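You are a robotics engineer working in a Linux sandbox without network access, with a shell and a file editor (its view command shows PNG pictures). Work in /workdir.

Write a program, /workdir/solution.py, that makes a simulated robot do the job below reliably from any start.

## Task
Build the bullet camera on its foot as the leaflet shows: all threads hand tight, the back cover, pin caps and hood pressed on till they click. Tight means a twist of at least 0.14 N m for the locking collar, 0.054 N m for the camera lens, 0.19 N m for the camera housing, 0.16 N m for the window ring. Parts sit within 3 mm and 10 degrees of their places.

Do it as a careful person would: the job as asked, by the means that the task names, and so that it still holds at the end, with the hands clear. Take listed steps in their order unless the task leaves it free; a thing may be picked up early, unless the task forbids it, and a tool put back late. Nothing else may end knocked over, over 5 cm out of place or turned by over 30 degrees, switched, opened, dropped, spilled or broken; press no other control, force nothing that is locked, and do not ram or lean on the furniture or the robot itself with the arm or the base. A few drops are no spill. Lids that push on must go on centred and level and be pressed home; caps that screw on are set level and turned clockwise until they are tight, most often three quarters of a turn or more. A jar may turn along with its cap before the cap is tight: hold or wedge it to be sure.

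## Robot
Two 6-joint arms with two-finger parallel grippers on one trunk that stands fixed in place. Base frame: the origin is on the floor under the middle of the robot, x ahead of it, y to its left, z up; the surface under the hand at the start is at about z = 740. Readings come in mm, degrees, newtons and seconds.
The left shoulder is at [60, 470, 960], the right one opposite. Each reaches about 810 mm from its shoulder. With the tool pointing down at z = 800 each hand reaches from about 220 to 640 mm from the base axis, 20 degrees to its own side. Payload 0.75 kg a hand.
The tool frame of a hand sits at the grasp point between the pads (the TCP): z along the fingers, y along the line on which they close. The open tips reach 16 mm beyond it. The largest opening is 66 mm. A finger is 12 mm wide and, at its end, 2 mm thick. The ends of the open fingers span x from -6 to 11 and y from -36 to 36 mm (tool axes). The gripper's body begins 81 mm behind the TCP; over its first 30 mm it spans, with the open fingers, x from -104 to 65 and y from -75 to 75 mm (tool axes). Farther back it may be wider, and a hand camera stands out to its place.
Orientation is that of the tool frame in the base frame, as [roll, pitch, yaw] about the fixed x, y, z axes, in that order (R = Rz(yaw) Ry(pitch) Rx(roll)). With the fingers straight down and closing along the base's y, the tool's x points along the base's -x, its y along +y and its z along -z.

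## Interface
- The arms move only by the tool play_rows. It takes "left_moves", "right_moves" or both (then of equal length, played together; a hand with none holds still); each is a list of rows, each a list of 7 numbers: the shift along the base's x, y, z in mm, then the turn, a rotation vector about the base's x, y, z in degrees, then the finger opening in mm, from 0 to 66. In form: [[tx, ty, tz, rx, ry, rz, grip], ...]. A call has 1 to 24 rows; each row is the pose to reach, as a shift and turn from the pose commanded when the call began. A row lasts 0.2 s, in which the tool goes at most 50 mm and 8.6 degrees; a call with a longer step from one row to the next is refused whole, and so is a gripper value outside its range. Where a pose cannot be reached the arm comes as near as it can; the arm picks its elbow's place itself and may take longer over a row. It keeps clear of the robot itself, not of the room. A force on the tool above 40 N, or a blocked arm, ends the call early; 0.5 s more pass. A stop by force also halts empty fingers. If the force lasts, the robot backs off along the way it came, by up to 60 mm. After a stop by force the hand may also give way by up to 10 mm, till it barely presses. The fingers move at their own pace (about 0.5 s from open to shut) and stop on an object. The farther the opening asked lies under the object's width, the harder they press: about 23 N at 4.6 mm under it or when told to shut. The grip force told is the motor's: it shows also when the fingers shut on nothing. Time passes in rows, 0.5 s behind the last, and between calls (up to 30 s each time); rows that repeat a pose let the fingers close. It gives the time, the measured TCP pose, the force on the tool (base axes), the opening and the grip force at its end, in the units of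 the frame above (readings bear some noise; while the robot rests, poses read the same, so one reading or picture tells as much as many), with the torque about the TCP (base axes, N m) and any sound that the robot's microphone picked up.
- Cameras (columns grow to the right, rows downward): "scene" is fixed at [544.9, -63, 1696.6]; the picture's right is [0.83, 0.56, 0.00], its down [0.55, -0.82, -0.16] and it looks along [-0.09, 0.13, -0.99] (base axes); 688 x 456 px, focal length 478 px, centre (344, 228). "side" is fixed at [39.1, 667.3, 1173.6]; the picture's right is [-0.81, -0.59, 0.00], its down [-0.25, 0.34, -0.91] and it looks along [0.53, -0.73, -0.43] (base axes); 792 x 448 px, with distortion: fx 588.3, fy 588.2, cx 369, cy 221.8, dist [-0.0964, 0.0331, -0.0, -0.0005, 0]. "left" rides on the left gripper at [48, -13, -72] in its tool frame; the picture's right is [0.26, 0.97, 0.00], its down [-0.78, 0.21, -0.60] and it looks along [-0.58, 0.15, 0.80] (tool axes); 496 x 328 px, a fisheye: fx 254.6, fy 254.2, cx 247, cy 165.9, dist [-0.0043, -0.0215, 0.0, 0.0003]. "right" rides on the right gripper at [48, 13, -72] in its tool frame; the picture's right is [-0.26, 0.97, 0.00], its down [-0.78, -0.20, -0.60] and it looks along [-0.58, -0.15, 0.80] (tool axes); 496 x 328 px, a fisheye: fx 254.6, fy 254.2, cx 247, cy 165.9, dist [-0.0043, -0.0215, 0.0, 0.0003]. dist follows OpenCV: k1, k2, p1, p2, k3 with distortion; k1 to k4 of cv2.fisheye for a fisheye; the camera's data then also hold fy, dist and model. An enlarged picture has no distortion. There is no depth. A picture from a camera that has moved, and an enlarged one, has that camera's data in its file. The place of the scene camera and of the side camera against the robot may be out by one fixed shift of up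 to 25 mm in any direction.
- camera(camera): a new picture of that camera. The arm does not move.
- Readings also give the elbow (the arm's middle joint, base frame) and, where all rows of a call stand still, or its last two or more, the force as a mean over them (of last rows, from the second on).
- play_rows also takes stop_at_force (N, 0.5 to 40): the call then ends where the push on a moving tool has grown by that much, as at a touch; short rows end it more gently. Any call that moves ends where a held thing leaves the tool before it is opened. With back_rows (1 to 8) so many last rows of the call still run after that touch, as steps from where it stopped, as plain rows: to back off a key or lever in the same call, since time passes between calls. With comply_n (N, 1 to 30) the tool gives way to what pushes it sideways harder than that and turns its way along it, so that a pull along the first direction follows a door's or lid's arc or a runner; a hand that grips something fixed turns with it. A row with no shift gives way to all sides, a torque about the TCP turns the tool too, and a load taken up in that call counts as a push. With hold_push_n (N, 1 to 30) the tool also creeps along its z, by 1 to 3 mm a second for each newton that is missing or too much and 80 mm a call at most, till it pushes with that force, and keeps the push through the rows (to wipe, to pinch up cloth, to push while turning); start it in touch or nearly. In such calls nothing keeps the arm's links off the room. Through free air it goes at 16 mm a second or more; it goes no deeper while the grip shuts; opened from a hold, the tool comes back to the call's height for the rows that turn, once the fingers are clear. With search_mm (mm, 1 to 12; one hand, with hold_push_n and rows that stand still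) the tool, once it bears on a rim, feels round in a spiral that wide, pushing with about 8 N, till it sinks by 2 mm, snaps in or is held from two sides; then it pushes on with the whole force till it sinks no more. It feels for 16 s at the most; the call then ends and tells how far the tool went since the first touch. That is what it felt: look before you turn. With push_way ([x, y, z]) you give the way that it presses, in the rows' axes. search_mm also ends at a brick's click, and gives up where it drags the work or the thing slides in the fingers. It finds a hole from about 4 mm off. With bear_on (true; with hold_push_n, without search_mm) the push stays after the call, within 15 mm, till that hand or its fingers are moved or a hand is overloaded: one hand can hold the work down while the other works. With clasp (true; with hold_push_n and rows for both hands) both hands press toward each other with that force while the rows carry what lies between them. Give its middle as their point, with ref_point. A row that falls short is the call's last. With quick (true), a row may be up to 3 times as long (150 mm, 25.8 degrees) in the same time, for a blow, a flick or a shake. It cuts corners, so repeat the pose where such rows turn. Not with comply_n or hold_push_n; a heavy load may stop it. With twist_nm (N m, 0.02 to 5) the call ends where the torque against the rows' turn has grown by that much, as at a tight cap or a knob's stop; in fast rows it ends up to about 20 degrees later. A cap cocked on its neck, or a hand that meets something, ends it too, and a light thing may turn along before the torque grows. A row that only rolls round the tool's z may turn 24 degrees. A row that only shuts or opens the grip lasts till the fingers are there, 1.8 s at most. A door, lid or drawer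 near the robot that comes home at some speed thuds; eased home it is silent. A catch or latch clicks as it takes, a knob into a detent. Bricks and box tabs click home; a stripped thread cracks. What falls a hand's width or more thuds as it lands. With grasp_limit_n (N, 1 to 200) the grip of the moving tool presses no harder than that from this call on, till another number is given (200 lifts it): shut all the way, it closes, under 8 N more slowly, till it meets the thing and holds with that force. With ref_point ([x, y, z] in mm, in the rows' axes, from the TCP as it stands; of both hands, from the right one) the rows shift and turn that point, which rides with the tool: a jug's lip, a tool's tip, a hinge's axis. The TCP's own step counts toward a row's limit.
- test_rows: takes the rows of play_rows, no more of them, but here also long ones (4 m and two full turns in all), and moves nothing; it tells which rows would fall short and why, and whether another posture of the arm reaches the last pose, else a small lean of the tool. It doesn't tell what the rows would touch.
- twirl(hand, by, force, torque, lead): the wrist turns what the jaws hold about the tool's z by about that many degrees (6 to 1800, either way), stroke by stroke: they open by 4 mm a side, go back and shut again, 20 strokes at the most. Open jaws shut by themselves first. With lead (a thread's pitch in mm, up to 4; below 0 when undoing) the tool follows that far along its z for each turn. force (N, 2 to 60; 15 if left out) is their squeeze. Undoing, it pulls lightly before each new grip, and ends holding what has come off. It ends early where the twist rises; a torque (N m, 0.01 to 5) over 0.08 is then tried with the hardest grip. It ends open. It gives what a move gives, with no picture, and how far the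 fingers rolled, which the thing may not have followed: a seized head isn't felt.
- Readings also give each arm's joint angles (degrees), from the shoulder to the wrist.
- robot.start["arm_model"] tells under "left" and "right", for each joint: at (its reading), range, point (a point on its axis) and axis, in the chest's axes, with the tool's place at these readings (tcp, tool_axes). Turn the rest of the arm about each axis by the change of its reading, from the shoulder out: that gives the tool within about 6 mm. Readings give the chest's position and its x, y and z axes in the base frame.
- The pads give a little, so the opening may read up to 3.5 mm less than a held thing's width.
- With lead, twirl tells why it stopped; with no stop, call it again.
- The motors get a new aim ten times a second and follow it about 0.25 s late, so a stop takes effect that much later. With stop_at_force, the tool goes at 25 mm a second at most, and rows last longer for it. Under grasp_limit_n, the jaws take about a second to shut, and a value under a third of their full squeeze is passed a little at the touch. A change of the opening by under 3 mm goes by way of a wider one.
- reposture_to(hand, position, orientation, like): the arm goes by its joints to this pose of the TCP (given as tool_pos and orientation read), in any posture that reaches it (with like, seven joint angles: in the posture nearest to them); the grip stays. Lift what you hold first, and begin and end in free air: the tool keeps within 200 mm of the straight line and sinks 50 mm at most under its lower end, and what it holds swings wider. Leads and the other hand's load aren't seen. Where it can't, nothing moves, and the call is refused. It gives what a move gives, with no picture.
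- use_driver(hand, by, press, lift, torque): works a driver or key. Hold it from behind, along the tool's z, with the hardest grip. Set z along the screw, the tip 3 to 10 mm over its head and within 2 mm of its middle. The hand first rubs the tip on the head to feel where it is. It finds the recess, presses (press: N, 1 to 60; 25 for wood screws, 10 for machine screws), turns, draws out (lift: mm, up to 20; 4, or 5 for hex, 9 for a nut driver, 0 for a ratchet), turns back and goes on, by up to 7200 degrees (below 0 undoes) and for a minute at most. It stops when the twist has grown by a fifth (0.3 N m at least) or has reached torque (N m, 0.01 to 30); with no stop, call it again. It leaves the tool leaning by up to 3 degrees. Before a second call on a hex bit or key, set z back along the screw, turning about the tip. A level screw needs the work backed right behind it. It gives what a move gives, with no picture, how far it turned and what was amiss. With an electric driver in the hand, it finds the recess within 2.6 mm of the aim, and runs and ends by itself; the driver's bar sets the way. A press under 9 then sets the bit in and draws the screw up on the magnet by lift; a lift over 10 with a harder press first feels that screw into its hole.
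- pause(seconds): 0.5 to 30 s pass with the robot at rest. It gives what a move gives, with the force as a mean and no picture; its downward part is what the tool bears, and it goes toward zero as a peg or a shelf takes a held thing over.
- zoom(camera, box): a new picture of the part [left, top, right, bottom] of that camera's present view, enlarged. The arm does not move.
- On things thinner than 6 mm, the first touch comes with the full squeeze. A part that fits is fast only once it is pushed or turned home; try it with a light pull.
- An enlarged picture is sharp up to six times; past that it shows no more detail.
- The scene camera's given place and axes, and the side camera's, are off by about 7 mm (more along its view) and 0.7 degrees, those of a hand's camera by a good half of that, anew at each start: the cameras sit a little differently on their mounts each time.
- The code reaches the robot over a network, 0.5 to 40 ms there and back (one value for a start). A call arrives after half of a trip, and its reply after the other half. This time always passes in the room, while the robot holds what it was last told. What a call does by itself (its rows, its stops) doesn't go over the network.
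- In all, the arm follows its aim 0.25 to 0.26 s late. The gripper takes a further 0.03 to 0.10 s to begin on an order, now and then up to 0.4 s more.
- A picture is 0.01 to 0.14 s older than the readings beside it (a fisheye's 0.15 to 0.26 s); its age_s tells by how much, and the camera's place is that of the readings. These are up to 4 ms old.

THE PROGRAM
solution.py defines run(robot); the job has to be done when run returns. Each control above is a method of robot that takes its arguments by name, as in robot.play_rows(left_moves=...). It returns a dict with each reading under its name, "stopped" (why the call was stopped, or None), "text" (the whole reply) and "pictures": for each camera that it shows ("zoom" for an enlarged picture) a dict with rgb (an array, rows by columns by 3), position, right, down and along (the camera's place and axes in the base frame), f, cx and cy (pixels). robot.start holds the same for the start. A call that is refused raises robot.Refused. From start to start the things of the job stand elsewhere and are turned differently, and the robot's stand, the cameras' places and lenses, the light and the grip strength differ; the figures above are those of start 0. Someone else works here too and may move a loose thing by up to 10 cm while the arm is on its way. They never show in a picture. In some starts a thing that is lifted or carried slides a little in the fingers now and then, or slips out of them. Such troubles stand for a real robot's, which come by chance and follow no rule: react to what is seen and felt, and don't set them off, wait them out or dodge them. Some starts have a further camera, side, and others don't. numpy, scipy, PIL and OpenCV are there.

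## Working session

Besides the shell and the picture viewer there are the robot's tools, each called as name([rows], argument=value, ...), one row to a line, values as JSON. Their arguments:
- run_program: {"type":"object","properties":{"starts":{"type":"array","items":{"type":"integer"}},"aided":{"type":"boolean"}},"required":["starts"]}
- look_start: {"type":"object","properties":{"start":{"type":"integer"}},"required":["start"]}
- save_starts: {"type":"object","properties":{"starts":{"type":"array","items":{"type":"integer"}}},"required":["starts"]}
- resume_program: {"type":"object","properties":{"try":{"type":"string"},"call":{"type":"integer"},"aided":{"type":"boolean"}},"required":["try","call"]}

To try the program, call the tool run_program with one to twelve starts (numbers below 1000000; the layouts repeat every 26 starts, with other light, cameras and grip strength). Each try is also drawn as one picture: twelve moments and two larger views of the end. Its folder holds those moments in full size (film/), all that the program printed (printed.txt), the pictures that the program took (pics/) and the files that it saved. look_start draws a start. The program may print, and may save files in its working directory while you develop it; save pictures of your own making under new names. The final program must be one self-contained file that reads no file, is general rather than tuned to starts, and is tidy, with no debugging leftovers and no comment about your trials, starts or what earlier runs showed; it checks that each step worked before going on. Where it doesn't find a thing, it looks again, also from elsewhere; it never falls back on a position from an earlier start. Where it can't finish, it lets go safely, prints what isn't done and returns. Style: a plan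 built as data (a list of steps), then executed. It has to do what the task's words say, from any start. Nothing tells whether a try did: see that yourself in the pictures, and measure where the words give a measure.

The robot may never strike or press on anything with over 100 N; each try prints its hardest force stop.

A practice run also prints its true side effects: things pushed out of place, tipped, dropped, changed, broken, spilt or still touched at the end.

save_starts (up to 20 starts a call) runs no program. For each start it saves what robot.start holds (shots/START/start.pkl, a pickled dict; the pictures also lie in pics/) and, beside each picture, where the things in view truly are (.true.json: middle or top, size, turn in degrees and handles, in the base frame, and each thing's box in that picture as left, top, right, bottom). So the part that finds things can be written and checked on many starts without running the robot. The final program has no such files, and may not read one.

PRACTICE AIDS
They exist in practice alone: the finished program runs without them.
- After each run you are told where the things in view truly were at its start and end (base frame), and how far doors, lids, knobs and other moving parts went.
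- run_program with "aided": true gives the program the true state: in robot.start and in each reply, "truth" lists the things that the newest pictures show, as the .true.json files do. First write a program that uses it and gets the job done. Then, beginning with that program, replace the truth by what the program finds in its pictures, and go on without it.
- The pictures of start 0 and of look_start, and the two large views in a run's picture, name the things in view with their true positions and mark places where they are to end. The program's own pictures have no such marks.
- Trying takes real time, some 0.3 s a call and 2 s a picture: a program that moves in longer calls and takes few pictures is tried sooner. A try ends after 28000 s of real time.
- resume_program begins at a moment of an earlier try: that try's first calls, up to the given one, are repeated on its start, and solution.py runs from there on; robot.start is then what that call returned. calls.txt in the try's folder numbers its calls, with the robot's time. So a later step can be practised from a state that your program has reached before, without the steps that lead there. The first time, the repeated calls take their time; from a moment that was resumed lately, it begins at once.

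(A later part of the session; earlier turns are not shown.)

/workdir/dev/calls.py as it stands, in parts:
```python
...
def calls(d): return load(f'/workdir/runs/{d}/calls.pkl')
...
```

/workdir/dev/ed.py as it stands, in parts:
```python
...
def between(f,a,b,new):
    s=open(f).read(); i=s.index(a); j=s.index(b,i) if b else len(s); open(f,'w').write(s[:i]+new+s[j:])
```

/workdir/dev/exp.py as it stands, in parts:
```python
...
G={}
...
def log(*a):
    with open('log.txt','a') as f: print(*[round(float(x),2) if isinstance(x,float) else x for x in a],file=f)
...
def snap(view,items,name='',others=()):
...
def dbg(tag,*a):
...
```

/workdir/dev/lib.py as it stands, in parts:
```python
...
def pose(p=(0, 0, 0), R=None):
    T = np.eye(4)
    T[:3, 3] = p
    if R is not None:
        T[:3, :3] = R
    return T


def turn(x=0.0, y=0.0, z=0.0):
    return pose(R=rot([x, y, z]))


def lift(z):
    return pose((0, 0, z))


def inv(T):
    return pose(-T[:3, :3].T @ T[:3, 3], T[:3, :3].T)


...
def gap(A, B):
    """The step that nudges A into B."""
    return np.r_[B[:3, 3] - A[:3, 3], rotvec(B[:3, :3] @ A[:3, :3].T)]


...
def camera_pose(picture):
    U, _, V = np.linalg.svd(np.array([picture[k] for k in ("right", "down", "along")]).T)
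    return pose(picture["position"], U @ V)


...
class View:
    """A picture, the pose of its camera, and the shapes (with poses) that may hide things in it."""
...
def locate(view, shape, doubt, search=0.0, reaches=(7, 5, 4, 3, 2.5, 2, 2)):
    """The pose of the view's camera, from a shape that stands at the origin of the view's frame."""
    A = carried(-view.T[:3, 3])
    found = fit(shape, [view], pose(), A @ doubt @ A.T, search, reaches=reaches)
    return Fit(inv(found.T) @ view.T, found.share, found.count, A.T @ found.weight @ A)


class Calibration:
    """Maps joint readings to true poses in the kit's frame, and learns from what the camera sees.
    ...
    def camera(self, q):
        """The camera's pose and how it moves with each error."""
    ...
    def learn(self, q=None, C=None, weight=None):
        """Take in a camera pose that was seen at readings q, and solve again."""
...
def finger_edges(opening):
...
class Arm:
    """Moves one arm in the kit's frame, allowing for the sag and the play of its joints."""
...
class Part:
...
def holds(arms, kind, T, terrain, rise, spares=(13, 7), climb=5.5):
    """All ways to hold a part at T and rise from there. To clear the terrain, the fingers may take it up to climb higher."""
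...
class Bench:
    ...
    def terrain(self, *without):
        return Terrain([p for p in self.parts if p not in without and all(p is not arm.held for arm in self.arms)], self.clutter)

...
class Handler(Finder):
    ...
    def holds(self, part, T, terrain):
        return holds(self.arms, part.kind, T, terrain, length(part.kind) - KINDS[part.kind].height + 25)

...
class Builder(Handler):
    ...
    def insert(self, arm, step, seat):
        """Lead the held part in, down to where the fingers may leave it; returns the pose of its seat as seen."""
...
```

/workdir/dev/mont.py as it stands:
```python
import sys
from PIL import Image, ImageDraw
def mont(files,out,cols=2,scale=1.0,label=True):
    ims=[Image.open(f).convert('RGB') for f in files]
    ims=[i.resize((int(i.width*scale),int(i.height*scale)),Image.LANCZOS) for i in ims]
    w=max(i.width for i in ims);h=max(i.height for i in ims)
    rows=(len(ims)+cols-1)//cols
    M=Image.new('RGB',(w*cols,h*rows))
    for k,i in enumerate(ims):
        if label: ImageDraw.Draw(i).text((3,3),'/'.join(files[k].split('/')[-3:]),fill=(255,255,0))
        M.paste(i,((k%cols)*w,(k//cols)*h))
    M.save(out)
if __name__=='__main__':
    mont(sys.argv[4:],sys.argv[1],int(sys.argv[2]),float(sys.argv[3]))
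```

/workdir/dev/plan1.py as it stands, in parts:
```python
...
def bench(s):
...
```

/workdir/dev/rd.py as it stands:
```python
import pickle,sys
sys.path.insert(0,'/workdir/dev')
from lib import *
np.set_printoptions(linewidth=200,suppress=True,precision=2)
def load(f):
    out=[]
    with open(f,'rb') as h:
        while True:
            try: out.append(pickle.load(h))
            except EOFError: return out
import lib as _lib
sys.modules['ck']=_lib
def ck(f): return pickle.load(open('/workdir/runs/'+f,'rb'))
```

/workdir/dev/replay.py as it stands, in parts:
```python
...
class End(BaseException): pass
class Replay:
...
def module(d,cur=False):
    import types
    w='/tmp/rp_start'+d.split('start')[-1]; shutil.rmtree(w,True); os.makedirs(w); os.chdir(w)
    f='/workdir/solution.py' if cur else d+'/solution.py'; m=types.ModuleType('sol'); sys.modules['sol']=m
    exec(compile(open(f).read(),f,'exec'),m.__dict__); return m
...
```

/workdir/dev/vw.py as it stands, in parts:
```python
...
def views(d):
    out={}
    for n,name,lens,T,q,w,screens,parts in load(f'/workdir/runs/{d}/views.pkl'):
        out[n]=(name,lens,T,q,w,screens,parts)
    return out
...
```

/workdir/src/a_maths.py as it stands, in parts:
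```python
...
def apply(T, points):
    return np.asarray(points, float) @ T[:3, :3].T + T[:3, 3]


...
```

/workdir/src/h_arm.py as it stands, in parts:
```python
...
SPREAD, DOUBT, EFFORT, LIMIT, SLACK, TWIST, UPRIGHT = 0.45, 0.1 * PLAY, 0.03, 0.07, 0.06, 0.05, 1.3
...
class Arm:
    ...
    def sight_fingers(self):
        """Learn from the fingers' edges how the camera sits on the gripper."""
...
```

```bash
cd /workdir; cat > dev/calchk.py <<'E'
"""calchk.py RUN [cur]: replay the first look round, print the calibration"""
import sys; sys.path.insert(0,'/workdir/dev')
from replay import *
import numpy as np
np.set_printoptions(linewidth=200,suppress=True,precision=2)
for run in sys.argv[1].split(','):
    d='/workdir/runs/'+run; m=module(d,len(sys.argv)>2)
    old=m.Arm.sight_fingers
    def sf(self,old=old):
        before=self.model.mount; v=[]; ov=self.view
        self.view=lambda *a: v.append(ov(*a)) or v[-1]
        f=old(self); del self.view
        v[0].T=f.T; v[0].screens=[]; m.snap(v[0],[(m.finger_edges(self.width),m.pose())],'fing')
        print(run,self.hand,'fingers w',self.width,'share %.2f'%f.share,f.count,m.gap(self.mount0,f.T)); return f
    m.Arm.sight_fingers=sf
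    def stop(*a): raise End('')
    m.polish=stop
    try: m.run(Replay(d))
    except End as e: print(e)
    for arm in m.G['b'].arms:
        c=arm.model; print(arm.hand,'off',c.errors[:6],'flex',c.errors[7:11],'base',c.errors[12:18],'mount',c.errors[18:])
        for q,seen,w in c.sightings:
            miss=m.gap(c.camera(q)[0],seen); print('    ',miss,'chi %.0f'%(miss@w@miss))
E
python dev/calchk.py 037_start7,037_start18,037_start10
```

```text
037_start7 left fingers w 65.9 share 0.97 157 [-1.53  4.11 -0.52  0.27 -0.13 -0.2 ]
037_start7 left fingers w 40.0 share 0.99 176 [-1.54  3.99 -0.68  0.26 -0.07 -0.27]
037_start7 right fingers w 65.9 share 0.86 159 [ 3.52 -4.01  0.31 -0.51 -0.19 -1.33]
037_start7 right fingers w 40.0 share 0.90 176 [ 3.55 -2.91 -0.35 -0.46 -0.17 -1.33]

left off [ 0.07  0.26 -0.06 -1.63  0.48 -0.5 ] flex [-0.01 -0.02 -0.07 -0.03] base [ 5.42 -6.05 -0.15  0.14 -0.06 -0.42] mount [-1.57  4.18 -0.59  0.33 -0.08 -0.19]
     [ 1.81  0.51  1.5  -0.12  0.38  0.  ] chi 3
     [ 0.36 -0.06 -0.11 -0.03  0.08 -0.  ] chi 1
     [-0.01 -0.17  0.54  0.11  0.03 -0.03] chi 1
     [ 0.71 -0.02  1.32  0.08  0.2  -0.  ] chi 1
     [ 0.77  0.16  0.58 -0.01  0.18 -0.01] chi 0
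     [ 0.13 -0.39  0.62  0.09  0.13  0.09] chi 1
     [-0.79 -0.57 -0.18  0.04 -0.12  0.09] chi 2
     [ 0.34 -0.24 -0.3  -0.01  0.   -0.  ] chi 1
     [-0.93  0.27  0.27 -0.01 -0.16 -0.02] chi 3
right off [ 0.22  0.11  0.08 -4.65 -1.26 -2.27] flex [-0.02  0.09  0.23  1.26] base [ 0.32 -1.39  9.26 -0.47 -0.03  1.36] mount [ 3.09 -1.9   0.08  0.13  0.03 -0.69]
     [ 0.98  4.23  0.22 -0.52 -0.02 -0.14] chi 13
     [-1.   -0.83  0.89 -0.2  -0.02 -0.04] chi 13
     [-1.3  -1.44 -0.79  0.03  0.2  -0.18] chi 11
     [ 1.13  0.27  1.09  0.13  0.04 -0.  ] chi 5
     [ 0.24  1.32  1.07 -0.13  0.01  0.01] chi 3
     [-0.03  1.17  0.53 -0.16 -0.03  0.05] chi 3
     [-0.75 -2.07  0.08 -0.17 -0.    0.  ] chi 12
     [-0.3   1.44 -0.51  0.08 -0.21 -0.04] chi 9
     [-1.28 -1.81 -0.02  0.07 -0.06 -0.  ] chi 11
037_start18 left fingers w 66.0 share 0.99 158 [-4.47  2.35 -4.2  -0.15 -0.58 -0.1 ]
037_start18 left fingers w 40.0 share 1.00 176 [-4.52  2.32 -4.33 -0.14 -0.52 -0.13]
037_start18 right fingers w 66.0 share 0.91 165 [ 4.67  2.92 -2.77 -0.74 -0.35 -0.97]
037_start18 right fingers w 40.0 share 0.92 176 [ 4.95  4.15 -3.92 -0.72 -0.41 -0.87]

left off [-0.13  0.18 -0.03  2.68  1.48  0.5 ] flex [ 0.   -0.04 -0.04 -0.2 ] base [ 3.72  1.48 -2.18  0.02 -0.33  0.78] mount [-4.56  2.46 -4.32 -0.09 -0.48 -0.07]
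     [-0.03  0.08 -0.38  0.   -0.    0.04] chi 0
     [ 0.12 -0.11 -0.64 -0.02 -0.11  0.  ] chi 2
     [ 0.58 -0.21  0.21  0.09  0.02 -0.04] chi 2
     [-0.19 -0.29  1.12  0.14  0.08  0.01] chi 2
     [-0.07  0.58  0.69 -0.02  0.06 -0.04] chi 2
     [-0.36 -0.34  0.32  0.03  0.05  0.07] chi 1
     [-0.49 -0.83 -0.26  0.06 -0.1   0.08] chi 3
     [ 0.21 -0.1  -0.14  0.    0.02 -0.01] chi 0
     [-0.46  0.52  0.64 -0.05 -0.01 -0.03] chi 2
right off [-0.13  0.08  0.63  3.52  2.17  1.7 ] flex [-0.02  0.03  0.11  0.86] base [ 9.29 -2.02  8.85 -0.13 -0.01 -0.83] mount [ 4.43  5.   -3.1  -0.18 -0.29 -0.37]
     [ 0.72  2.56 -1.52 -0.28 -0.16 -0.03] chi 9
     [-0.7   0.42  0.2  -0.12 -0.04 -0.04] chi 2
     [-1.21 -1.51  0.36  0.02  0.1  -0.1 ] chi 11
     [ 1.   -0.31  1.08  0.19  0.14 -0.05] chi 2
     [ 0.43  0.6   0.61 -0.06  0.06 -0.01] chi 1
     [ 0.36  0.47  0.61 -0.11  0.03  0.09] chi 2
     [-1.   -0.95  0.06 -0.12  0.01  0.01] chi 8
     [ 0.52  1.03 -0.79  0.04 -0.12 -0.03] chi 8
     [-0.94 -0.85  0.16  0.1  -0.01  0.07] chi 5
037_start10 left fingers w 66.0 share 0.97 149 [-2.24  2.01  6.49 -0.06 -0.23 -0.02]
037_start10 left fingers w 40.0 share 1.00 176 [-2.42  1.93  6.51 -0.05 -0.13 -0.11]
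037_start10 right fingers w 66.0 share 0.98 159 [-0.72  3.12 -0.36  0.14 -0.31  0.04]
037_start10 right fingers w 40.0 share 0.98 176 [-0.75  3.09 -0.62  0.11 -0.22  0.04]

left off [-0.11  0.18 -0.17  2.31 -0.11 -3.75] flex [-0.01 -0.01  0.03 -0.17] base [-11.46   7.12  -2.09  -0.09  -0.21   0.66] mount [-2.36  2.16  6.37  0.03 -0.11  0.01]
     [ 0.47 -0.48 -0.07  0.11  0.05  0.02] chi 1
     [ 0.16  0.11 -0.58 -0.06 -0.08 -0.02] chi 1
     [ 0.75 -0.22  0.42  0.08  0.08 -0.03] chi 2
     [-0.41 -0.24  0.99  0.19  0.05  0.03] chi 2
     [-0.09  0.39  0.88 -0.04  0.08 -0.01] chi 3
     [-0.51 -0.52  0.51  0.07  0.07  0.09] chi 2
     [-0.29 -0.55 -0.18  0.01 -0.07  0.09] chi 1
     [ 0.26 -0.06 -0.15 -0.08  0.03 -0.06] chi 1
     [-0.64  0.29  0.22 -0.02 -0.09  0.01] chi 1
right off [ 0.1  -0.01  0.13 -2.36 -0.14  0.9 ] flex [-0.01 -0.04 -0.1  -0.37] base [-11.26   8.34   0.79  -0.63  -0.06   0.61] mount [-0.72  3.1  -0.4   0.13 -0.31  0.04]
     [ 0.18  0.52 -1.12 -0.07 -0.03 -0.  ] chi 3
     [-0.43  0.77  0.14 -0.05 -0.02 -0.07] chi 1
     [-0.46  0.23  0.38  0.07  0.02  0.01] chi 2
     [ 0.12 -1.05  0.06  0.07  0.06  0.01] chi 1
     [ 0.31 -0.6   0.21 -0.01  0.07  0.  ] chi 2
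     [ 0.48  0.01  0.09 -0.07  0.05  0.03] chi 0
     [-0.25  0.42  0.18  0.01 -0.02  0.01] chi 1
     [-0.02  0.19 -0.61  0.   -0.11 -0.05] chi 2
     [-0.29  0.01  0.31  0.07  0.02 -0.02] chi 1
```

```bash
cd /workdir; python - <<'E'
import pickle,glob,numpy as np
for d in sorted(glob.glob('runs/03[67]_start*')):
    s=pickle.load(open(d+'/start.pkl','rb'))
    sh=[float(l.split()[2]) for l in open(d+'/log.txt') if l.startswith('sight')][:18]
    for c,x in (('left',sh[:9]),('right',sh[9:])):
        p=s['pictures'][c]; print(d[5:],c,p.get('model'),*['%.1f'%p[k] for k in ('f','fy','cx','cy')],p['dist'],'share %.2f'%np.mean(x),end=' | ')
    print()
E
python dev/mont.py /tmp/a.png 4 0.62 /tmp/rp_start7/v*fing* /tmp/rp_start18/v*fing*
```

```text
036_start0 left fisheye 254.6 254.2 247.0 165.9 [-0.0043 -0.0215  0.      0.0003] share 0.85 | 036_start0 right fisheye 254.6 254.2 247.0 165.9 [-0.0043 -0.0215  0.      0.0003] share 0.87 | 
036_start12 left fisheye 254.6 254.2 247.0 165.9 [-0.0043 -0.0215  0.      0.0003] share 0.86 | 036_start12 right fisheye 254.6 254.2 247.0 165.9 [-0.0043 -0.0215  0.      0.0003] share 0.81 | 
036_start16 left fisheye 254.6 254.2 247.0 165.9 [-0.0043 -0.0215  0.      0.0003] share 0.81 | 036_start16 right fisheye 254.6 254.2 247.0 165.9 [-0.0043 -0.0215  0.      0.0003] share 0.78 | 
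036_start2 left fisheye 254.6 254.2 247.0 165.9 [-0.0043 -0.0215  0.      0.0003] share 0.83 | 036_start2 right fisheye 254.6 254.2 247.0 165.9 [-0.0043 -0.0215  0.      0.0003] share 0.84 | 
036_start21 left fisheye 254.6 254.2 247.0 165.9 [-0.0043 -0.0215  0.      0.0003] share 0.85 | 036_start21 right fisheye 254.6 254.2 247.0 165.9 [-0.0043 -0.0215  0.      0.0003] share 0.78 | 
036_start5 left fisheye 254.6 254.2 247.0 165.9 [-0.0043 -0.0215  0.      0.0003] share 0.85 | 036_start5 right fisheye 254.6 254.2 247.0 165.9 [-0.0043 -0.0215  0.      0.0003] share 0.79 | 
036_start8 left fisheye 254.6 254.2 247.0 165.9 [-0.0043 -0.0215  0.      0.0003] share 0.83 | 036_start8 right fisheye 254.6 254.2 247.0 165.9 [-0.0043 -0.0215  0.      0.0003] share 0.76 | 
036_start9 left fisheye 254.6 254.2 247.0 165.9 [-0.0043 -0.0215  0.      0.0003] share 0.84 | 036_start9 right fisheye 254.6 254.2 247.0 165.9 [-0.0043 -0.0215  0.      0.0003] share 0.81 | 
037_start1 left fisheye 254.6 254.2 247.0 165.9 [-0.0043 -0.0215  0.      0.0003] share 0.82 | 037_start1 right fisheye 254.6 254.2 247.0 165.9 [-0.0043 -0.0215  0.      0.0003] share 0.79 | 
037_start10 left fisheye 254.6 254.2 247.0 165.9 [-0.0043 -0.0215  0.      0.0003] share 0.82 | 037_start10 right fisheye 254.6 254.2 247.0 165.9 [-0.0043 -0.0215  0.      0.0003] share 0.84 | 
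037_start11 left fisheye 254.6 254.2 247.0 165.9 [-0.0043 -0.0215  0.      0.0003] share 0.85 | 037_start11 right fisheye 254.6 254.2 247.0 165.9 [-0.0043 -0.0215  0.      0.0003] share 0.80 | 
037_start13 left fisheye 254.6 254.2 247.0 165.9 [-0.0043 -0.0215  0.      0.0003] share 0.83 | 037_start13 right fisheye 254.6 254.2 247.0 165.9 [-0.0043 -0.0215  0.      0.0003] share 0.83 | 
037_start15 left fisheye 254.6 254.2 247.0 165.9 [-0.0043 -0.0215  0.      0.0003] share 0.85 | 037_start15 right fisheye 254.6 254.2 247.0 165.9 [-0.0043 -0.0215  0.      0.0003] share 0.78 | 
037_start17 left fisheye 254.6 254.2 247.0 165.9 [-0.0043 -0.0215  0.      0.0003] share 0.84 | 037_start17 right fisheye 254.6 254.2 247.0 165.9 [-0.0043 -0.0215  0.      0.0003] share 0.82 | 
037_start18 left fisheye 254.6 254.2 247.0 165.9 [-0.0043 -0.0215  0.      0.0003] share 0.86 | 037_start18 right fisheye 254.6 254.2 247.0 165.9 [-0.0043 -0.0215  0.      0.0003] share 0.75 | 
037_start23 left fisheye 254.6 254.2 247.0 165.9 [-0.0043 -0.0215  0.      0.0003] share 0.82 | 037_start23 right fisheye 254.6 254.2 247.0 165.9 [-0.0043 -0.0215  0.      0.0003] share 0.82 | 
037_start3 left fisheye 254.6 254.2 247.0 165.9 [-0.0043 -0.0215  0.      0.0003] share 0.86 | 037_start3 right fisheye 254.6 254.2 247.0 165.9 [-0.0043 -0.0215  0.      0.0003] share 0.81 | 
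037_start4 left fisheye 254.6 254.2 247.0 165.9 [-0.0043 -0.0215  0.      0.0003] share 0.83 | 037_start4 right fisheye 254.6 254.2 247.0 165.9 [-0.0043 -0.0215  0.      0.0003] share 0.83 | 
037_start6 left fisheye 254.6 254.2 247.0 165.9 [-0.0043 -0.0215  0.      0.0003] share 0.85 | 037_start6 right fisheye 254.6 254.2 247.0 165.9 [-0.0043 -0.0215  0.      0.0003] share 0.82 | 
037_start7 left fisheye 254.6 254.2 247.0 165.9 [-0.0043 -0.0215  0.      0.0003] share 0.85 | 037_start7 right fisheye 254.6 254.2 247.0 165.9 [-0.0043 -0.0215  0.      0.0003] share 0.76 | 
```

View /tmp/a.png

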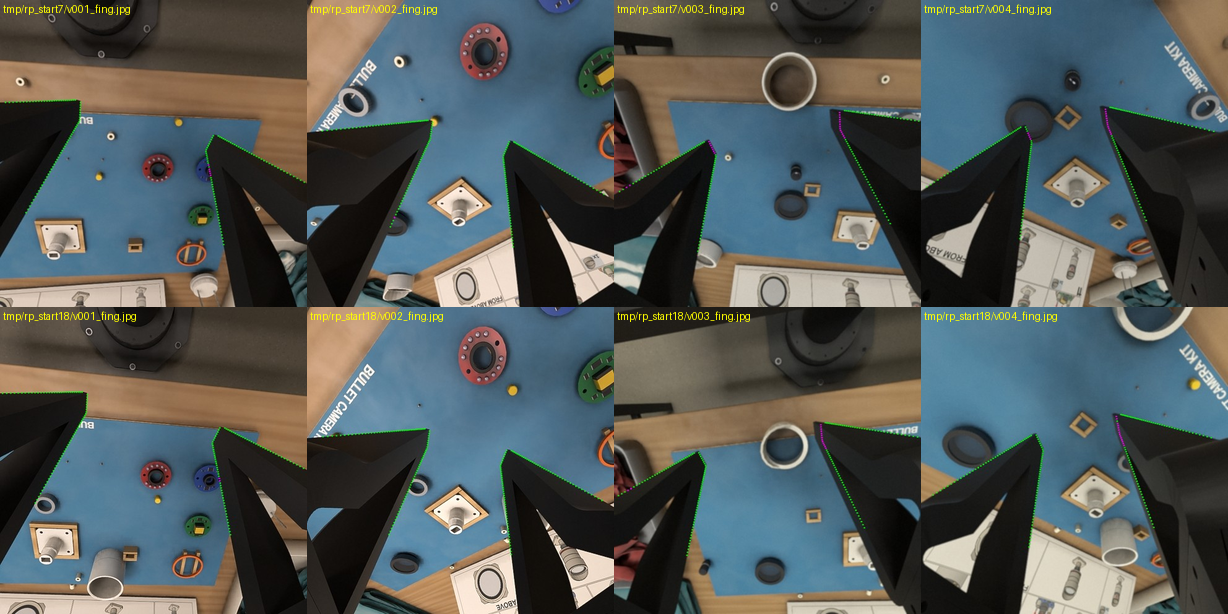

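```bash
cd /workdir; cat > /tmp/fing_data.py <<'E'
import sys,glob,pickle,os; sys.path.insert(0,'/workdir/dev')
from rd import *
out=[]
for d in sorted(glob.glob('/workdir/runs/03[4-7]_start*')):
    if not os.path.exists(d+'/start.pkl'): continue
    st=pickle.load(open(d+'/start.pkl','rb'))
    files=[f for f in sorted(glob.glob(d+'/pics/*.png'),key=lambda f:int(os.path.basename(f).split('_')[0])) if '/000_' not in f]
    k=0; w={}
    with open(d+'/calls.pkl','rb') as h:
        while k<4:
            n,name,kw,r=pickle.load(h)
            for hand in ('left','right'):
                if hand+'_grip_width' in r: w[hand]=r[hand+'_grip_width']
            for c,p in r['pictures'].items():
                f=files.pop(0)
                if name=='zoom':
                    hand=kw['camera']; R=Rotation.from_euler('xyz',st[hand+'_orientation'],degrees=True).as_matrix()
                    m0=inv(pose(st[hand+'_tool_pos'],R))@camera_pose(st['pictures'][hand])
                    last=[x for x in [prev] ][0]
                    T=pose(last[hand+'_tool_pos'],Rotation.from_euler('xyz',last[hand+'_orientation'],degrees=True).as_matrix())
                    out.append((d.split('/')[-1],hand,w[hand],m0,dict(p),f)); k+=1
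            if name=='play_rows': prev=r
pickle.dump(out,open('/tmp/fing.pkl','wb')); print(len(out))
E
python /tmp/fing_data.py; cat > /tmp/fing_t.py <<'E'
import sys,time; sys.path.insert(0,'/workdir/dev')
from rd import *
D=pickle.load(open('/tmp/fing.pkl','rb'))
doubt=np.diag([4.1,4.1,6.1,.5,.5,.5])**2
for run,hand,w,m0,p,f in D:
    view=View(dict(p,rgb=cv2.imread(f)[...,::-1].copy()),m0); shape=finger_edges(w); res=[]
    for off in [(0,0,0),(0,0,-5),(0,0,5),(5,0,0),(-5,0,0),(0,5,0),(0,-5,0),(0,0,-10),(0,0,10)]:
        view.T=m0@pose(off); res.append(locate(view,shape,doubt,14,(12,9,6,4,3,2.5,2,2)))
    sh=np.array([r.share for r in res]); b=res[sh.argmax()]
    if sh.min()<0.94: print(run,hand,w,sh,gap(m0,b.T))
E
time python /tmp/fing_t.py
```

```text
92
035_start0 left 66.0 [0.99 0.69 0.99 0.99 0.7  0.99 0.99 0.45 0.99] [-1.45  0.91  5.95 -0.05 -0.74 -0.38]
035_start0 left 40.0 [0.97 0.97 0.97 0.97 0.97 0.97 0.97 0.72 0.97] [-1.53  0.95  5.77  0.03 -0.62 -0.4 ]
035_start0 right 66.0 [1.   1.   1.   1.   1.   1.   1.   0.5  0.59] [ 1.85 -3.99  2.01  0.49 -0.26 -0.15]
035_start4 left 65.9 [0.73 0.63 1.   0.73 0.73 1.   0.73 0.45 1.  ] [-4.59 -0.33  8.25 -0.05 -0.35 -0.12]
035_start4 left 40.0 [0.97 0.97 0.97 0.97 0.97 0.97 0.97 0.73 0.97] [-4.77 -0.44  8.28 -0.04 -0.19 -0.21]
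035_start4 right 65.9 [0.99 0.99 0.99 0.99 0.99 0.71 0.54 0.46 0.58] [-3.71 -1.49  3.73  0.54 -0.44  0.41]
035_start8 left 66.0 [1.   1.   0.78 1.   1.   1.   1.   1.   0.89] [ 3.97  3.07 -2.02  0.07 -0.01  0.42]
035_start8 left 40.0 [1.   1.   1.   1.   1.   1.   1.   1.   0.73] [ 3.79  2.86 -2.06  0.04  0.08  0.25]
035_start8 right 66.0 [0.98 0.98 0.77 0.98 0.98 0.98 0.98 0.98 0.72] [ 2.08 -0.01 -3.26 -0.06  0.01 -0.16]
035_start8 right 40.0 [1.   1.   1.   1.   1.   1.   1.   1.   0.67] [ 2.02  0.12 -3.32 -0.03  0.05 -0.07]
036_start0 left 66.0 [0.99 0.69 0.99 0.99 0.71 0.99 0.99 0.44 0.99] [-1.44  0.97  5.96 -0.01 -0.75 -0.37]
036_start0 left 40.0 [0.97 0.97 0.97 0.97 0.97 0.97 0.97 0.72 0.97] [-1.54  0.97  5.79  0.03 -0.62 -0.4 ]
036_start0 right 66.0 [0.99 0.71 0.99 0.99 0.99 0.99 0.99 0.52 0.6 ] [ 1.85 -3.98  2.01  0.49 -0.26 -0.14]
036_start12 left 66.0 [0.99 0.65 0.99 0.99 0.99 0.99 0.99 0.46 0.99] [-1.82  4.35  3.59  0.08 -0.04 -0.39]
036_start12 left 40.0 [0.99 0.99 0.99 0.99 0.99 0.99 0.99 0.48 0.99] [-1.9   4.33  3.46  0.12  0.07 -0.44]
036_start12 right 66.0 [0.51 0.49 0.99 0.59 0.63 0.49 0.33 0.46 0.99] [-6.94 -0.16  6.25  0.28 -0.29 -0.28]
036_start12 right 40.0 [1.   1.   1.   1.   1.   1.   1.   0.49 1.  ] [-7.19 -0.1   6.32  0.32 -0.11 -0.21]
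036_start16 left 66.1 [1.   1.   0.91 0.91 1.   1.   1.   1.   0.9 ] [ 0.16 -0.36 -6.09  0.22  0.47 -0.19]
036_start16 left 40.0 [0.91 0.97 0.91 0.91 0.97 0.97 0.91 0.98 0.73] [-0.01 -0.42 -6.23  0.22  0.57 -0.24]
036_start16 right 66.1 [0.99 0.99 0.68 0.99 0.99 0.99 0.99 0.99 0.56] [ 2.98  0.54 -2.06  0.55 -0.15  0.17]
036_start16 right 40.0 [0.97 0.97 0.87 0.97 0.97 0.97 0.97 0.97 0.62] [ 2.82  0.47 -2.17  0.51 -0.03  0.2 ]
036_start2 left 65.9 [0.96 0.96 0.74 0.96 0.96 0.96 0.96 0.96 0.9 ] [ 0.67 -3.   -1.79 -0.17 -0.25 -0.27]
036_start2 left 40.0 [1.   1.   0.91 0.91 1.   1.   1.   1.   0.91] [ 0.62 -3.09 -2.01 -0.14 -0.17 -0.33]
036_start2 right 65.9 [1.   1.   0.56 1.   1.   1.   1.   1.   0.53] [ 3.65 -2.68 -1.18 -0.15  0.01  0.06]
036_start2 right 40.0 [1.   1.   0.92 1.   1.   1.   1.   1.   0.93] [ 3.67 -2.63 -1.58 -0.17  0.12  0.12]
036_start21 left 66.0 [0.96 0.69 0.96 0.97 0.96 0.96 0.96 0.68 0.83] [-1.94  0.31  3.14 -0.07 -0.13 -0.23]
036_start21 left 40.0 [1.   1.   1.   1.   1.   1.   1.   0.73 0.92] [-2.04  0.26  2.92 -0.05 -0.02 -0.27]
036_start21 right 66.0 [0.99 0.99 0.65 0.99 0.99 0.99 0.99 0.99 0.91] [ 3.68 -3.62 -4.32  0.05 -0.6   0.1 ]
036_start21 right 40.0 [1.   1.   0.92 1.   1.   1.   1.   1.   0.73] [ 3.62 -3.56 -4.45  0.03 -0.56  0.18]
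036_start5 left 66.1 [0.98 0.98 0.75 0.98 0.98 0.98 0.98 0.73 0.91] [ 1.64 -4.51  0.67  0.22 -0.52 -0.21]
036_start5 left 40.0 [0.93 1.   0.93 1.   1.   0.93 1.   1.   0.93] [ 1.51 -4.48  0.58  0.29 -0.42 -0.24]
036_start5 right 66.1 [0.98 0.98 0.86 0.55 0.85 0.98 0.55 0.98 0.49] [-0.94  3.42 -4.98  0.02  0.08  0.17]
036_start5 right 40.0 [0.92 0.99 0.92 0.99 0.92 0.92 0.92 0.99 0.99] [-1.09  3.39 -5.   -0.01  0.16  0.21]
036_start8 left 66.0 [0.99 0.99 0.78 0.99 0.99 0.99 0.99 0.99 0.89] [ 3.97  3.07 -2.01  0.07 -0.02  0.42]
036_start8 left 40.0 [0.99 0.99 0.99 0.99 0.99 0.99 0.99 0.99 0.73] [ 3.78  2.84 -2.04  0.05  0.08  0.25]
036_start8 right 66.0 [0.97 0.97 0.77 0.97 0.97 0.97 0.97 0.97 0.54] [ 2.09  0.   -3.25 -0.05  0.   -0.15]
036_start8 right 40.0 [1.   1.   1.   1.   1.   1.   1.   1.   0.67] [ 2.03  0.11 -3.33 -0.02  0.05 -0.07]
036_start9 left 66.0 [0.99 0.85 0.99 0.99 0.68 0.99 0.99 0.46 0.75] [-0.73 -0.91  5.72 -0.28 -0.08  0.22]
036_start9 left 40.0 [1.   1.   1.   1.   1.   1.   1.   1.   0.92] [-0.94 -1.04  5.59 -0.28  0.11  0.12]
036_start9 right 66.0 [1.   1.   0.55 1.   1.   1.   1.   1.   0.55] [ 2.51 -2.57 -2.83  0.18  0.14  0.34]
036_start9 right 40.0 [0.99 0.99 0.91 0.99 0.99 0.99 0.99 0.99 0.91] [ 2.46 -2.58 -3.01  0.15  0.22  0.38]
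037_start1 left 66.0 [0.98 0.98 0.89 0.82 0.98 0.79 0.9  0.98 0.83] [ 3.   -0.7  -5.57 -0.32 -0.27  0.22]
037_start1 left 40.0 [0.93 1.   0.75 0.92 1.   0.71 0.93 1.   0.85] [ 2.9  -0.79 -5.78 -0.31 -0.17  0.14]
037_start1 right 66.0 [0.81 0.98 0.58 0.44 0.8  0.78 0.9  0.98 0.59] [ 7.28 -1.19 -5.41  0.24 -0.27  0.07]
037_start1 right 40.0 [0.92 1.   0.74 1.   0.92 1.   0.92 1.   0.74] [ 7.18 -1.08 -5.62  0.21 -0.18  0.18]
037_start10 left 66.0 [0.72 0.47 0.97 0.72 0.72 0.72 0.72 0.44 0.97] [-2.24  2.01  6.49 -0.06 -0.23 -0.02]
037_start10 left 40.0 [1.   1.   1.   1.   1.   1.   1.   0.47 1.  ] [-2.46  1.82  6.52 -0.09 -0.11 -0.16]
037_start10 right 66.0 [0.98 0.98 0.92 0.98 0.98 0.98 0.98 0.72 0.74] [-0.72  3.12 -0.36  0.14 -0.31  0.04]
037_start10 right 40.0 [0.98 0.97 0.91 0.98 0.98 0.98 0.97 0.97 0.77] [-0.78  3.07 -0.65  0.1  -0.19  0.04]
037_start11 left 66.0 [0.98 0.7  0.98 0.98 0.98 0.98 0.98 0.44 0.98] [-1.96  1.22  4.47 -0.24 -0.63 -0.09]
037_start11 right 66.0 [0.99 0.99 0.99 0.99 0.99 0.99 0.99 0.71 0.8 ] [-1.84 -0.25 -1.53 -0.06 -0.25  0.11]
037_start11 right 40.0 [0.94 0.94 0.89 0.94 0.94 0.94 0.94 0.6  0.89] [-1.94 -0.24 -1.57 -0.09 -0.21  0.19]
037_start13 left 65.9 [0.98 0.98 0.98 0.98 0.98 0.98 0.98 0.77 0.87] [ 1.63  3.28 -0.84 -0.33 -0.41 -0.01]
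037_start13 left 40.0 [0.99 0.99 0.99 0.99 0.99 0.99 0.99 0.99 0.91] [ 1.53  3.15 -0.97 -0.32 -0.31 -0.11]
037_start13 right 65.9 [0.62 0.5  0.69 0.33 0.49 0.63 0.5  0.37 0.99] [-9.84  0.21  6.01  0.14 -0.74  0.46]
037_start13 right 40.0 [0.99 0.74 0.99 0.99 0.32 0.99 0.27 0.53 0.99] [-10.     0.16   6.     0.09  -0.58   0.45]
037_start15 left 66.0 [0.99 0.99 0.74 0.97 0.99 0.99 0.99 0.74 0.5 ] [ 2.47 -5.8   3.14  0.1  -0.07 -0.06]
037_start15 left 40.0 [0.92 0.98 0.92 0.92 0.98 0.92 0.98 0.98 0.98] [ 2.33 -5.79  2.86  0.17  0.09 -0.08]
037_start15 right 66.0 [0.99 0.99 0.99 0.99 0.99 0.99 0.56 0.49 0.99] [ 0.81 -5.54  3.63  0.07 -0.24  0.47]
037_start17 left 66.0 [0.99 0.99 0.91 0.91 0.99 0.99 0.99 0.99 0.93] [ 1.53 -2.06 -3.21 -0.05 -0.52 -0.42]
037_start17 left 40.1 [0.92 1.   0.92 0.92 1.   1.   0.92 1.   0.74] [ 1.56 -2.12 -3.67 -0.02 -0.42 -0.46]
037_start17 right 66.0 [0.69 0.64 0.99 0.7  0.99 0.71 0.99 0.47 0.59] [-1.49  0.13  6.64  0.35 -0.08 -0.08]
037_start18 left 66.0 [0.99 0.99 0.57 0.99 0.99 0.99 0.99 0.47 0.88] [-4.47  2.35 -4.2  -0.15 -0.58 -0.1 ]
037_start18 left 40.0 [1.   1.   0.92 1.   1.   1.   1.   1.   0.91] [-4.54  2.31 -4.34 -0.14 -0.5  -0.13]
037_start18 right 66.0 [0.5  0.91 0.54 0.7  0.54 0.54 0.51 0.97 0.51] [ 5.98  7.48 -8.13 -0.3  -0.35  0.34]
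037_start18 right 40.0 [0.48 0.92 0.5  0.92 0.49 0.92 0.92 0.97 0.49] [ 5.9   7.48 -8.25 -0.32 -0.32  0.38]
037_start23 left 66.0 [1.   1.   1.   1.   1.   1.   1.   1.   0.86] [ 1.52 -1.59  3.08 -0.22 -0.08  0.25]
037_start23 left 40.0 [1.   1.   1.   1.   1.   1.   1.   1.   0.91] [ 1.34 -1.68  3.07 -0.19  0.05  0.16]
037_start23 right 66.0 [1.   1.   1.   1.   1.   1.   1.   1.   0.86] [-2.9  -1.37 -1.65  0.13 -0.19  0.14]
037_start23 right 40.0 [1.   1.   1.   1.   1.   1.   1.   1.   0.91] [-2.95 -1.38 -1.81  0.1  -0.11  0.17]
037_start3 left 66.0 [0.98 0.98 0.98 0.98 0.98 0.98 0.98 0.66 0.65] [ 2.02  2.12  0.9  -0.86 -0.6   0.32]
037_start3 left 40.0 [0.98 0.98 0.98 0.98 0.98 0.98 0.98 0.98 0.93] [ 2.    2.05  0.62 -0.85 -0.5   0.27]
037_start3 right 66.0 [0.98 0.98 0.8  0.98 0.98 0.98 0.98 0.75 0.88] [ 0.55  1.01 -1.77  0.22 -0.55 -0.01]
037_start3 right 40.0 [1.   1.   0.92 1.   1.   1.   1.   1.   0.92] [ 0.46  1.06 -1.97  0.22 -0.44  0.05]
037_start4 left 65.9 [0.7  0.63 1.   0.69 0.69 1.   0.7  0.44 1.  ] [-4.59 -0.32  8.24 -0.05 -0.35 -0.12]
037_start4 left 40.0 [0.97 0.97 0.97 0.97 0.97 0.97 0.97 0.71 0.97] [-4.77 -0.44  8.28 -0.04 -0.19 -0.2 ]
037_start4 right 65.9 [0.99 0.99 0.99 0.99 0.99 0.71 0.71 0.46 0.59] [-3.71 -1.51  3.76  0.53 -0.45  0.41]
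037_start6 left 65.9 [0.67 0.72 0.98 0.97 0.72 0.69 0.97 0.47 0.57] [-2.22  0.24  6.14  0.   -0.37  0.01]
037_start6 right 65.9 [1.   1.   1.   1.   1.   1.   1.   0.73 0.83] [-2.32  1.72  1.33  0.28 -0.53  0.38]
037_start6 right 40.0 [0.98 0.98 0.98 0.98 0.98 0.98 0.98 0.98 0.91] [-2.44  1.78  1.09  0.29 -0.38  0.42]
037_start7 left 65.9 [0.97 0.77 0.97 0.97 0.97 0.97 0.97 0.76 0.69] [-1.53  4.11 -0.52  0.27 -0.13 -0.2 ]
037_start7 left 40.0 [0.99 0.99 0.99 0.99 0.99 0.99 0.99 0.99 0.89] [-1.56  3.95 -0.69  0.25 -0.06 -0.29]
037_start7 right 65.9 [0.87 0.99 0.61 0.87 0.73 0.74 0.86 0.99 0.6 ] [ 5.34  1.23 -6.52  0.04 -0.09  0.22]
037_start7 right 40.0 [0.9  0.98 0.98 0.9  0.98 0.9  0.9  0.99 0.56] [ 5.33  1.38 -6.75  0.08 -0.06  0.32]
real	0m23.665s
user	0m22.386s
sys	0m1.325s
```

```bash
cd /workdir; python - <<'E'
import sys; sys.path.insert(0,'dev')
from ed import *
between('src/h_arm.py','    def sight_fingers(self):',None,'''    def sight_fingers(self):
        """Learn from the fingers' edges how the camera sits on the gripper."""
        view = self.view(apply(self.T, (0, 0, -2)), 50)
        view.screens, shape, found = [], finger_edges(self.width), []
        for shift in itertools.product((-6, 0, 6), (-6, 0, 6), (-12, -6, 0, 6, 12)):
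            view.T = self.mount0 @ pose(shift)
            found.append(locate(view, shape, np.diag(Calibration.SPREAD[18:]) ** 2, 14, (12, 9, 6, 4, 3, 2.5, 2, 2)))
        best = max(found, key=lambda f: f.share)
        dbg("fingers", self.hand, best.share, gap(self.mount0, best.T))
        if best.share > 0.8:
            self.model.mounts_seen.append((best.T, best.weight / 2))
            self.model.learn()
''') if False else None
E
cat dev/ed.py; cat dev/plan1.py; cat dev/build.py; cat src/a_maths.py | sed -n 1,94p
```

```text
def sub(f,a,b,n=1):
    s=open(f).read(); assert a in s,(f,a); open(f,'w').write(s.replace(a,b) if n==0 else s.replace(a,b,n))
def between(f,a,b,new):
    s=open(f).read(); i=s.index(a); j=s.index(b,i) if b else len(s); open(f,'w').write(s[:i]+new+s[j:])
import sys,glob,json,time,types; sys.path.insert(0,"/workdir/dev")
from sv import *
import lib
lib.dbg=lambda *a: None
def truth(s):
    out=[]
    for f in glob.glob(f'/workdir/shots/{s}/**/*.true.json',recursive=True):
        d=json.load(open(f)); d=d if isinstance(d,list) else d.get('things',d)
        for t in d:
            if not any(u['name']==t['name'] and norm(np.subtract(u['centre'],t['centre']))<3 for u in out): out.append(t)
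    return out
def bench(s):
    st=pickle.load(open(f'/workdir/shots/{s}/start.pkl','rb')); b=Builder(types.SimpleNamespace(start=st)); tr=truth(s)
    for n,at in (('sensor board',(395,255,763)),('power board',(485,255,763))):
        c=[t for t in tr if t['name']==n]
        if c: K=np.array(c[0]['centre'])-at+[530,20,750.]; break
    for a in b.arms: a.model=Calibration(a.side,pose(-K)@a.shoulder,a.mount0); a.q=a.park
    b.parts+=[Part(k,pose(at)) for k,at in STANDS.items()]
    rng=np.random.default_rng(s)
    for t in tr:
        k=NAME.get(t['name'])
        if k and k not in STANDS:
            c=np.array(t['centre'])-K; R=rot(UP*(t['yaw']+90))
            if t['tilt']>4:
                if t['tilt']>80 or k=='cover': ax=rot(UP*rng.uniform(0,360))[:,0]
                else:
                    d=[c[0]+210,110-c[0],c[1]+300,300-c[1]]; o=np.array([(-1,0,0),(1,0,0),(0,-1,0),(0,1,0)])[np.argmin(d)]; ax=np.cross(UP,o)
                R=rot(ax*t['tilt'])@R
            b.parts.append(Part(k,pose(rested(k,R,c[None]*(1,1,0))[0],R)))
    return b,K
if __name__=='__main__':
  for s in [int(a) for a in sys.argv[1:]] or range(26):
    b,K=bench(s); out=[]; t0=time.time()
    def desc(leg):
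        part=leg.part; G=inv(part.T)@leg.tool; rel=angle(G[:3,2],-UP)*np.sign(-G[2,0])
        return f"{leg.arm.hand[0]}{leg.cost:.0f}(t{angle(part.T[:3,2],UP):.0f}g{rel:.0f}{'E' if leg.width!=KINDS[part.kind].width else ''}{'T' if leg.opening-leg.width<8 and leg.width<50 else ''})"
    for _ in range(10):
        leg=b.next_clearing()
        if leg is None: break
        out.append('<'+leg.part.kind+desc(leg)+'>'); leg.part.T=leg.goal
    for step in PLAN:
        seat=pose((*step.at,step.seat)); parts=b.loose(step.kind)
        if not parts: b.parts.append(Part(step.kind,seat,True)); continue
        txt=''
        for _ in range(5):
            leg=b.next_leg(step,parts); part=leg.part
            if not np.isfinite(leg.cost):
                try: leg=b.make_way(parts); txt+='way '+leg.part.kind
                except Trouble: txt+='INF'; break
            txt+=desc(leg); leg.part.T=leg.goal
            if leg.last: break
        part.T=seat@turn(z=0); part.fitted=True
        if _ or leg.cost>10 or 'g-' in txt: out.append(step.kind+':'+txt)
        if step.finish=='screw':
            b.placed=part; y=b.stroke_plan(step).yaws
            if y[0]-y[-1]<65: out.append(f'[{step.kind} {y[0]-y[-1]:.0f}]')
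    print(s,(K-(530,20,750))[:2],'%.0fs'%(time.time()-t0),' '.join(out),flush=True)
import sys,glob,os
src=sorted(glob.glob('/workdir/src/*.py'))
def cat(files): return '\n\n'.join(open(f).read().rstrip()+'\n' for f in files)
lib=[f for f in src if not os.path.basename(f).startswith('z_')]
open('/workdir/dev/lib.py','w').write(cat(lib))
if len(sys.argv)>1:
    extra=[f for f in src if os.path.basename(f).startswith('z_')] if sys.argv[1]=='final' else sys.argv[1:]
    open('/workdir/solution.py','w').write(cat(lib+extra))
"""Build the bullet camera on its foot, in the order of the leaflet.

Lengths are in mm, angles in degrees, poses are 4 x 4 matrices.
"""
import contextlib
import functools
import itertools
import re
from dataclasses import dataclass

import cv2
import numpy as np
from scipy.spatial import ConvexHull
from scipy.spatial.distance import cdist
from scipy.spatial.transform import Rotation

cv2.setNumThreads(1)


# ---------------------------------------------------------------- poses

UP = np.array([0.0, 0.0, 1.0])
norm = np.linalg.norm


def unit(v):
    v = np.asarray(v, float)
    return v / (norm(v, axis=-1, keepdims=True) + 1e-12)


def rot(vector):
    return cv2.Rodrigues(np.radians(np.asarray(vector, float)))[0]


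def rotvec(R):
    return np.degrees(Rotation.from_matrix(R[:3, :3]).as_rotvec())


def pose(p=(0, 0, 0), R=None):
    T = np.eye(4)
    T[:3, 3] = p
    if R is not None:
        T[:3, :3] = R
    return T


def turn(x=0.0, y=0.0, z=0.0):
    return pose(R=rot([x, y, z]))


def lift(z):
    return pose((0, 0, z))


def inv(T):
    return pose(-T[:3, :3].T @ T[:3, 3], T[:3, :3].T)


def apply(T, points):
    return np.asarray(points, float) @ T[:3, :3].T + T[:3, 3]


def apply_all(poses, points):
    return points @ np.swapaxes(poses[..., :3, :3], -1, -2) + poses[..., None, :3, 3]


def nudged(T, step):
    """T shifted by step[:3] and turned about its own origin by step[3:], both in outer axes."""
    return pose(T[:3, 3] + step[:3], rot(step[3:]) @ T[:3, :3])


def gap(A, B):
    """The step that nudges A into B."""
    return np.r_[B[:3, 3] - A[:3, 3], rotvec(B[:3, :3] @ A[:3, :3].T)]


def swing(a, b):
    """The shortest turn that takes direction a to direction b."""
    axis = np.cross(a, b)
    if norm(axis) < 1e-9:
        axis = np.cross(a, [0.6, 0.8, 0.0]) + np.cross(a, [0.0, 0.0, 0.1])
    return rot(unit(axis) * angle(a, b))


def angle(a, b):
    return float(np.degrees(np.arccos(np.clip(unit(a) @ unit(b), -1, 1))))


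def wrap(a, period=360.0):
    return (a + period / 2) % period - period / 2


def yaw_of(T):
    return float(np.degrees(np.arctan2(T[1, 0] - T[0, 1], T[0, 0] + T[1, 1])))
```

```bash
cd /workdir; python - <<'E'
import sys; sys.path.insert(0,'dev')
from ed import *
between('src/h_arm.py','    def sight_fingers(self):',None,'''    def sight_fingers(self):
        """Learn from the fingers' edges how the camera sits on the gripper."""
        view = self.view(apply(self.T, (0, 0, -2)), 50)
        view.screens, shape, found = [], finger_edges(self.width), []
        for shift in itertools.product((-6, 0, 6), (-6, 0, 6), (-12, -6, 0, 6, 12)):
            view.T = self.mount0 @ pose(shift)
            found.append(locate(view, shape, np.diag(Calibration.SPREAD[18:]) ** 2, 14, (12, 9, 6, 4, 3, 2.5, 2, 2)))
        best = max(found, key=lambda f: f.share)
        dbg("fingers", self.hand, best.share, gap(self.mount0, best.T))
        if best.share > 0.8:
            self.model.mounts_seen.append((best.T, best.weight / 2))
            self.model.learn()
''')
E
python dev/build.py; cat dev/vw.py; grep -n "^found\|^inspected" runs/037_start6/log.txt | tail -8 | cut -c1-150;  python dev/mont.py /tmp/a.png 4 0.62 runs/037_start6/v007* runs/037_start6/v008* $(ls runs/037_start6/v*insp* | tail -2); sed -n '/===== 8 spacer/,$p' runs/037_start6/log.txt | grep -v ^sight | head -12
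```

```text
import sys; sys.path.insert(0,'/workdir/dev')
from rd import *
import lib
lib.dbg=lambda *a:None
def views(d):
    out={}
    for n,name,lens,T,q,w,screens,parts in load(f'/workdir/runs/{d}/views.pkl'):
        out[n]=(name,lens,T,q,w,screens,parts)
    return out
def mk(v):
    name,lens,T,q,w,screens,parts=v
    pic=dict(lens,rgb=cv2.imdecode(lens['rgb'],1)); V=View(pic,T,[(gripper_shape(round(w),0.6),screens[0])] if screens else []); V.q=q
    return V,[Part(*p) for p in parts]
34:found spacer q0.74 [-198. -255.    6.] t0 y0 TRUE -197 -254 -0.5 y5 t0
35:found spacer q0.68 [ -50. -308.   -5.] t86 y-3 TRUE -50 -307 -11.5 y-122 t90
38:inspected v1 window 0.44/0 [0. 0. 0. 0. 0. 0.] at [-217.5  -61.2   -2. ] tilt 18.0 TRUE -223 -92 -4.0 y-63 t17
41:inspected v3 collar 0.74/0 [0. 0. 0. 0. 0. 0.] at [-210.3 -157.5    0.3] tilt 41.2 TRUE -214 -157 -2.0 y-15 t41
44:inspected v5 spacer 0.97/0 [0. 0. 0. 0. 0. 0.] at [-196.6 -254.9    0.1] tilt 0.0 TRUE -197 -254 -0.5 y5 t0
47:inspected v7 spacer 0.64/0 [0. 0. 0. 0. 0. 0.] at [ -52.7 -312.1   -5.1] tilt 89.0 TRUE -50 -307 -11.5 y-122 t90
81:found window q0.66 [-223.  -93.    5.] t18 y-0 TRUE -223 -92 -4.0 y-63 t17
84:inspected v9 window 0.56/0 [0. 0. 0. 0. 0. 0.] at [-221.3  -91.6   -2.9] tilt 17.1 TRUE -223 -92 -4.0 y-63 t17
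===== 8 spacer t 1276.8 call 1057 cpu 161 real 1991 rss 252
TROUBLE no hand can take the spacer
checked infrared 0.69
checked housing 0.9
checked hood 0.92
checked lens 0.86
checked cap 0.92
checked cap 0.86
checked spacer 0.74
checked window 0.69
TROUBLE no hand can take the spacer
checked infrared 0.67
```

View /tmp/a.png

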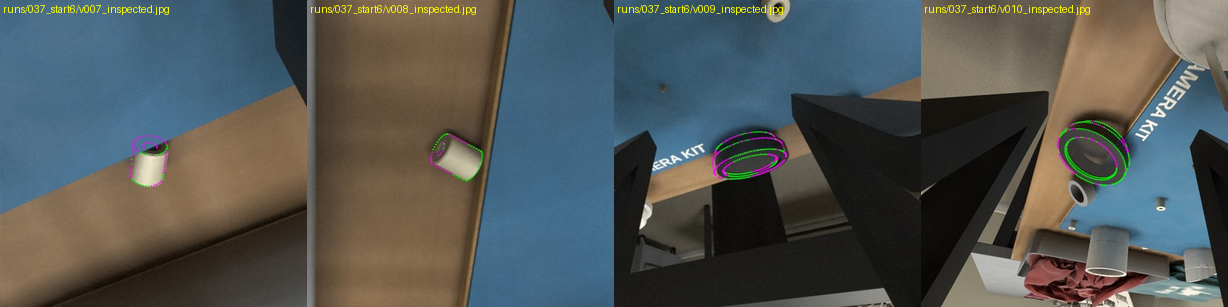

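```bash
cd /workdir; cat > /tmp/t6.py <<'E'
import sys; sys.path.insert(0,'/workdir/dev')
from plan1 import *
import vw
b,K=bench(6); V=vw.views('037_start6'); v=V[max(V)]
b.parts=[Part(*p) for p in v[6]]
sp=[p for p in b.parts if p.kind=='spacer' and not p.fitted and p.T[2,2]<0.5][0]
print(sp.T.round(2),sp.middle, K)
ter=b.terrain(sp)
flip=lift(11)@turn(x=180)
for name,T in (('as is',sp.T),('flipped',sp.T@flip)):
  for dz in (0,1,2,3):
    h=holds(b.arms,'spacer',T@lift(dz),ter,28); c=h.costs; print(name,dz,np.isfinite(c).sum(),c.min())
for dy in (1,2,3,4,5,6):
    h=holds(b.arms,'spacer',pose((0,-dy,0))@sp.T,ter,28); c=h.costs; print('dy',dy,np.isfinite(c).sum(),c.min())
h=holds(b.arms,'spacer',sp.T,ter,28,spares=(13,7,4)); print(h.costs.min())
E
python /tmp/t6.py
```

```text
[[   0.82   -0.3     0.49  -52.75]
 [  -0.45    0.19    0.87 -312.05]
 [  -0.35   -0.94    0.02   -5.14]
 [   0.      0.      0.      1.  ]] [ -50.04 -307.26   -5.04] [580. -30. 750.]
as is 0 24 5.944784647195089
as is 1 23 5.9325817089498365
as is 2 20 6.083509082576193
as is 3 14 10.077588003379685
flipped 0 52 4.177576862115941
flipped 1 52 3.9564033300544583
flipped 2 62 3.795333581032243
flipped 3 80 3.810890470155112
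dy 1 30 4.542830270414718
dy 2 31 4.1659502701335125
dy 3 31 4.164065933649962
dy 4 34 4.162215803794693
dy 5 40 3.7201347712109207
dy 6 57 3.719300501145503
5.944784647195089
```

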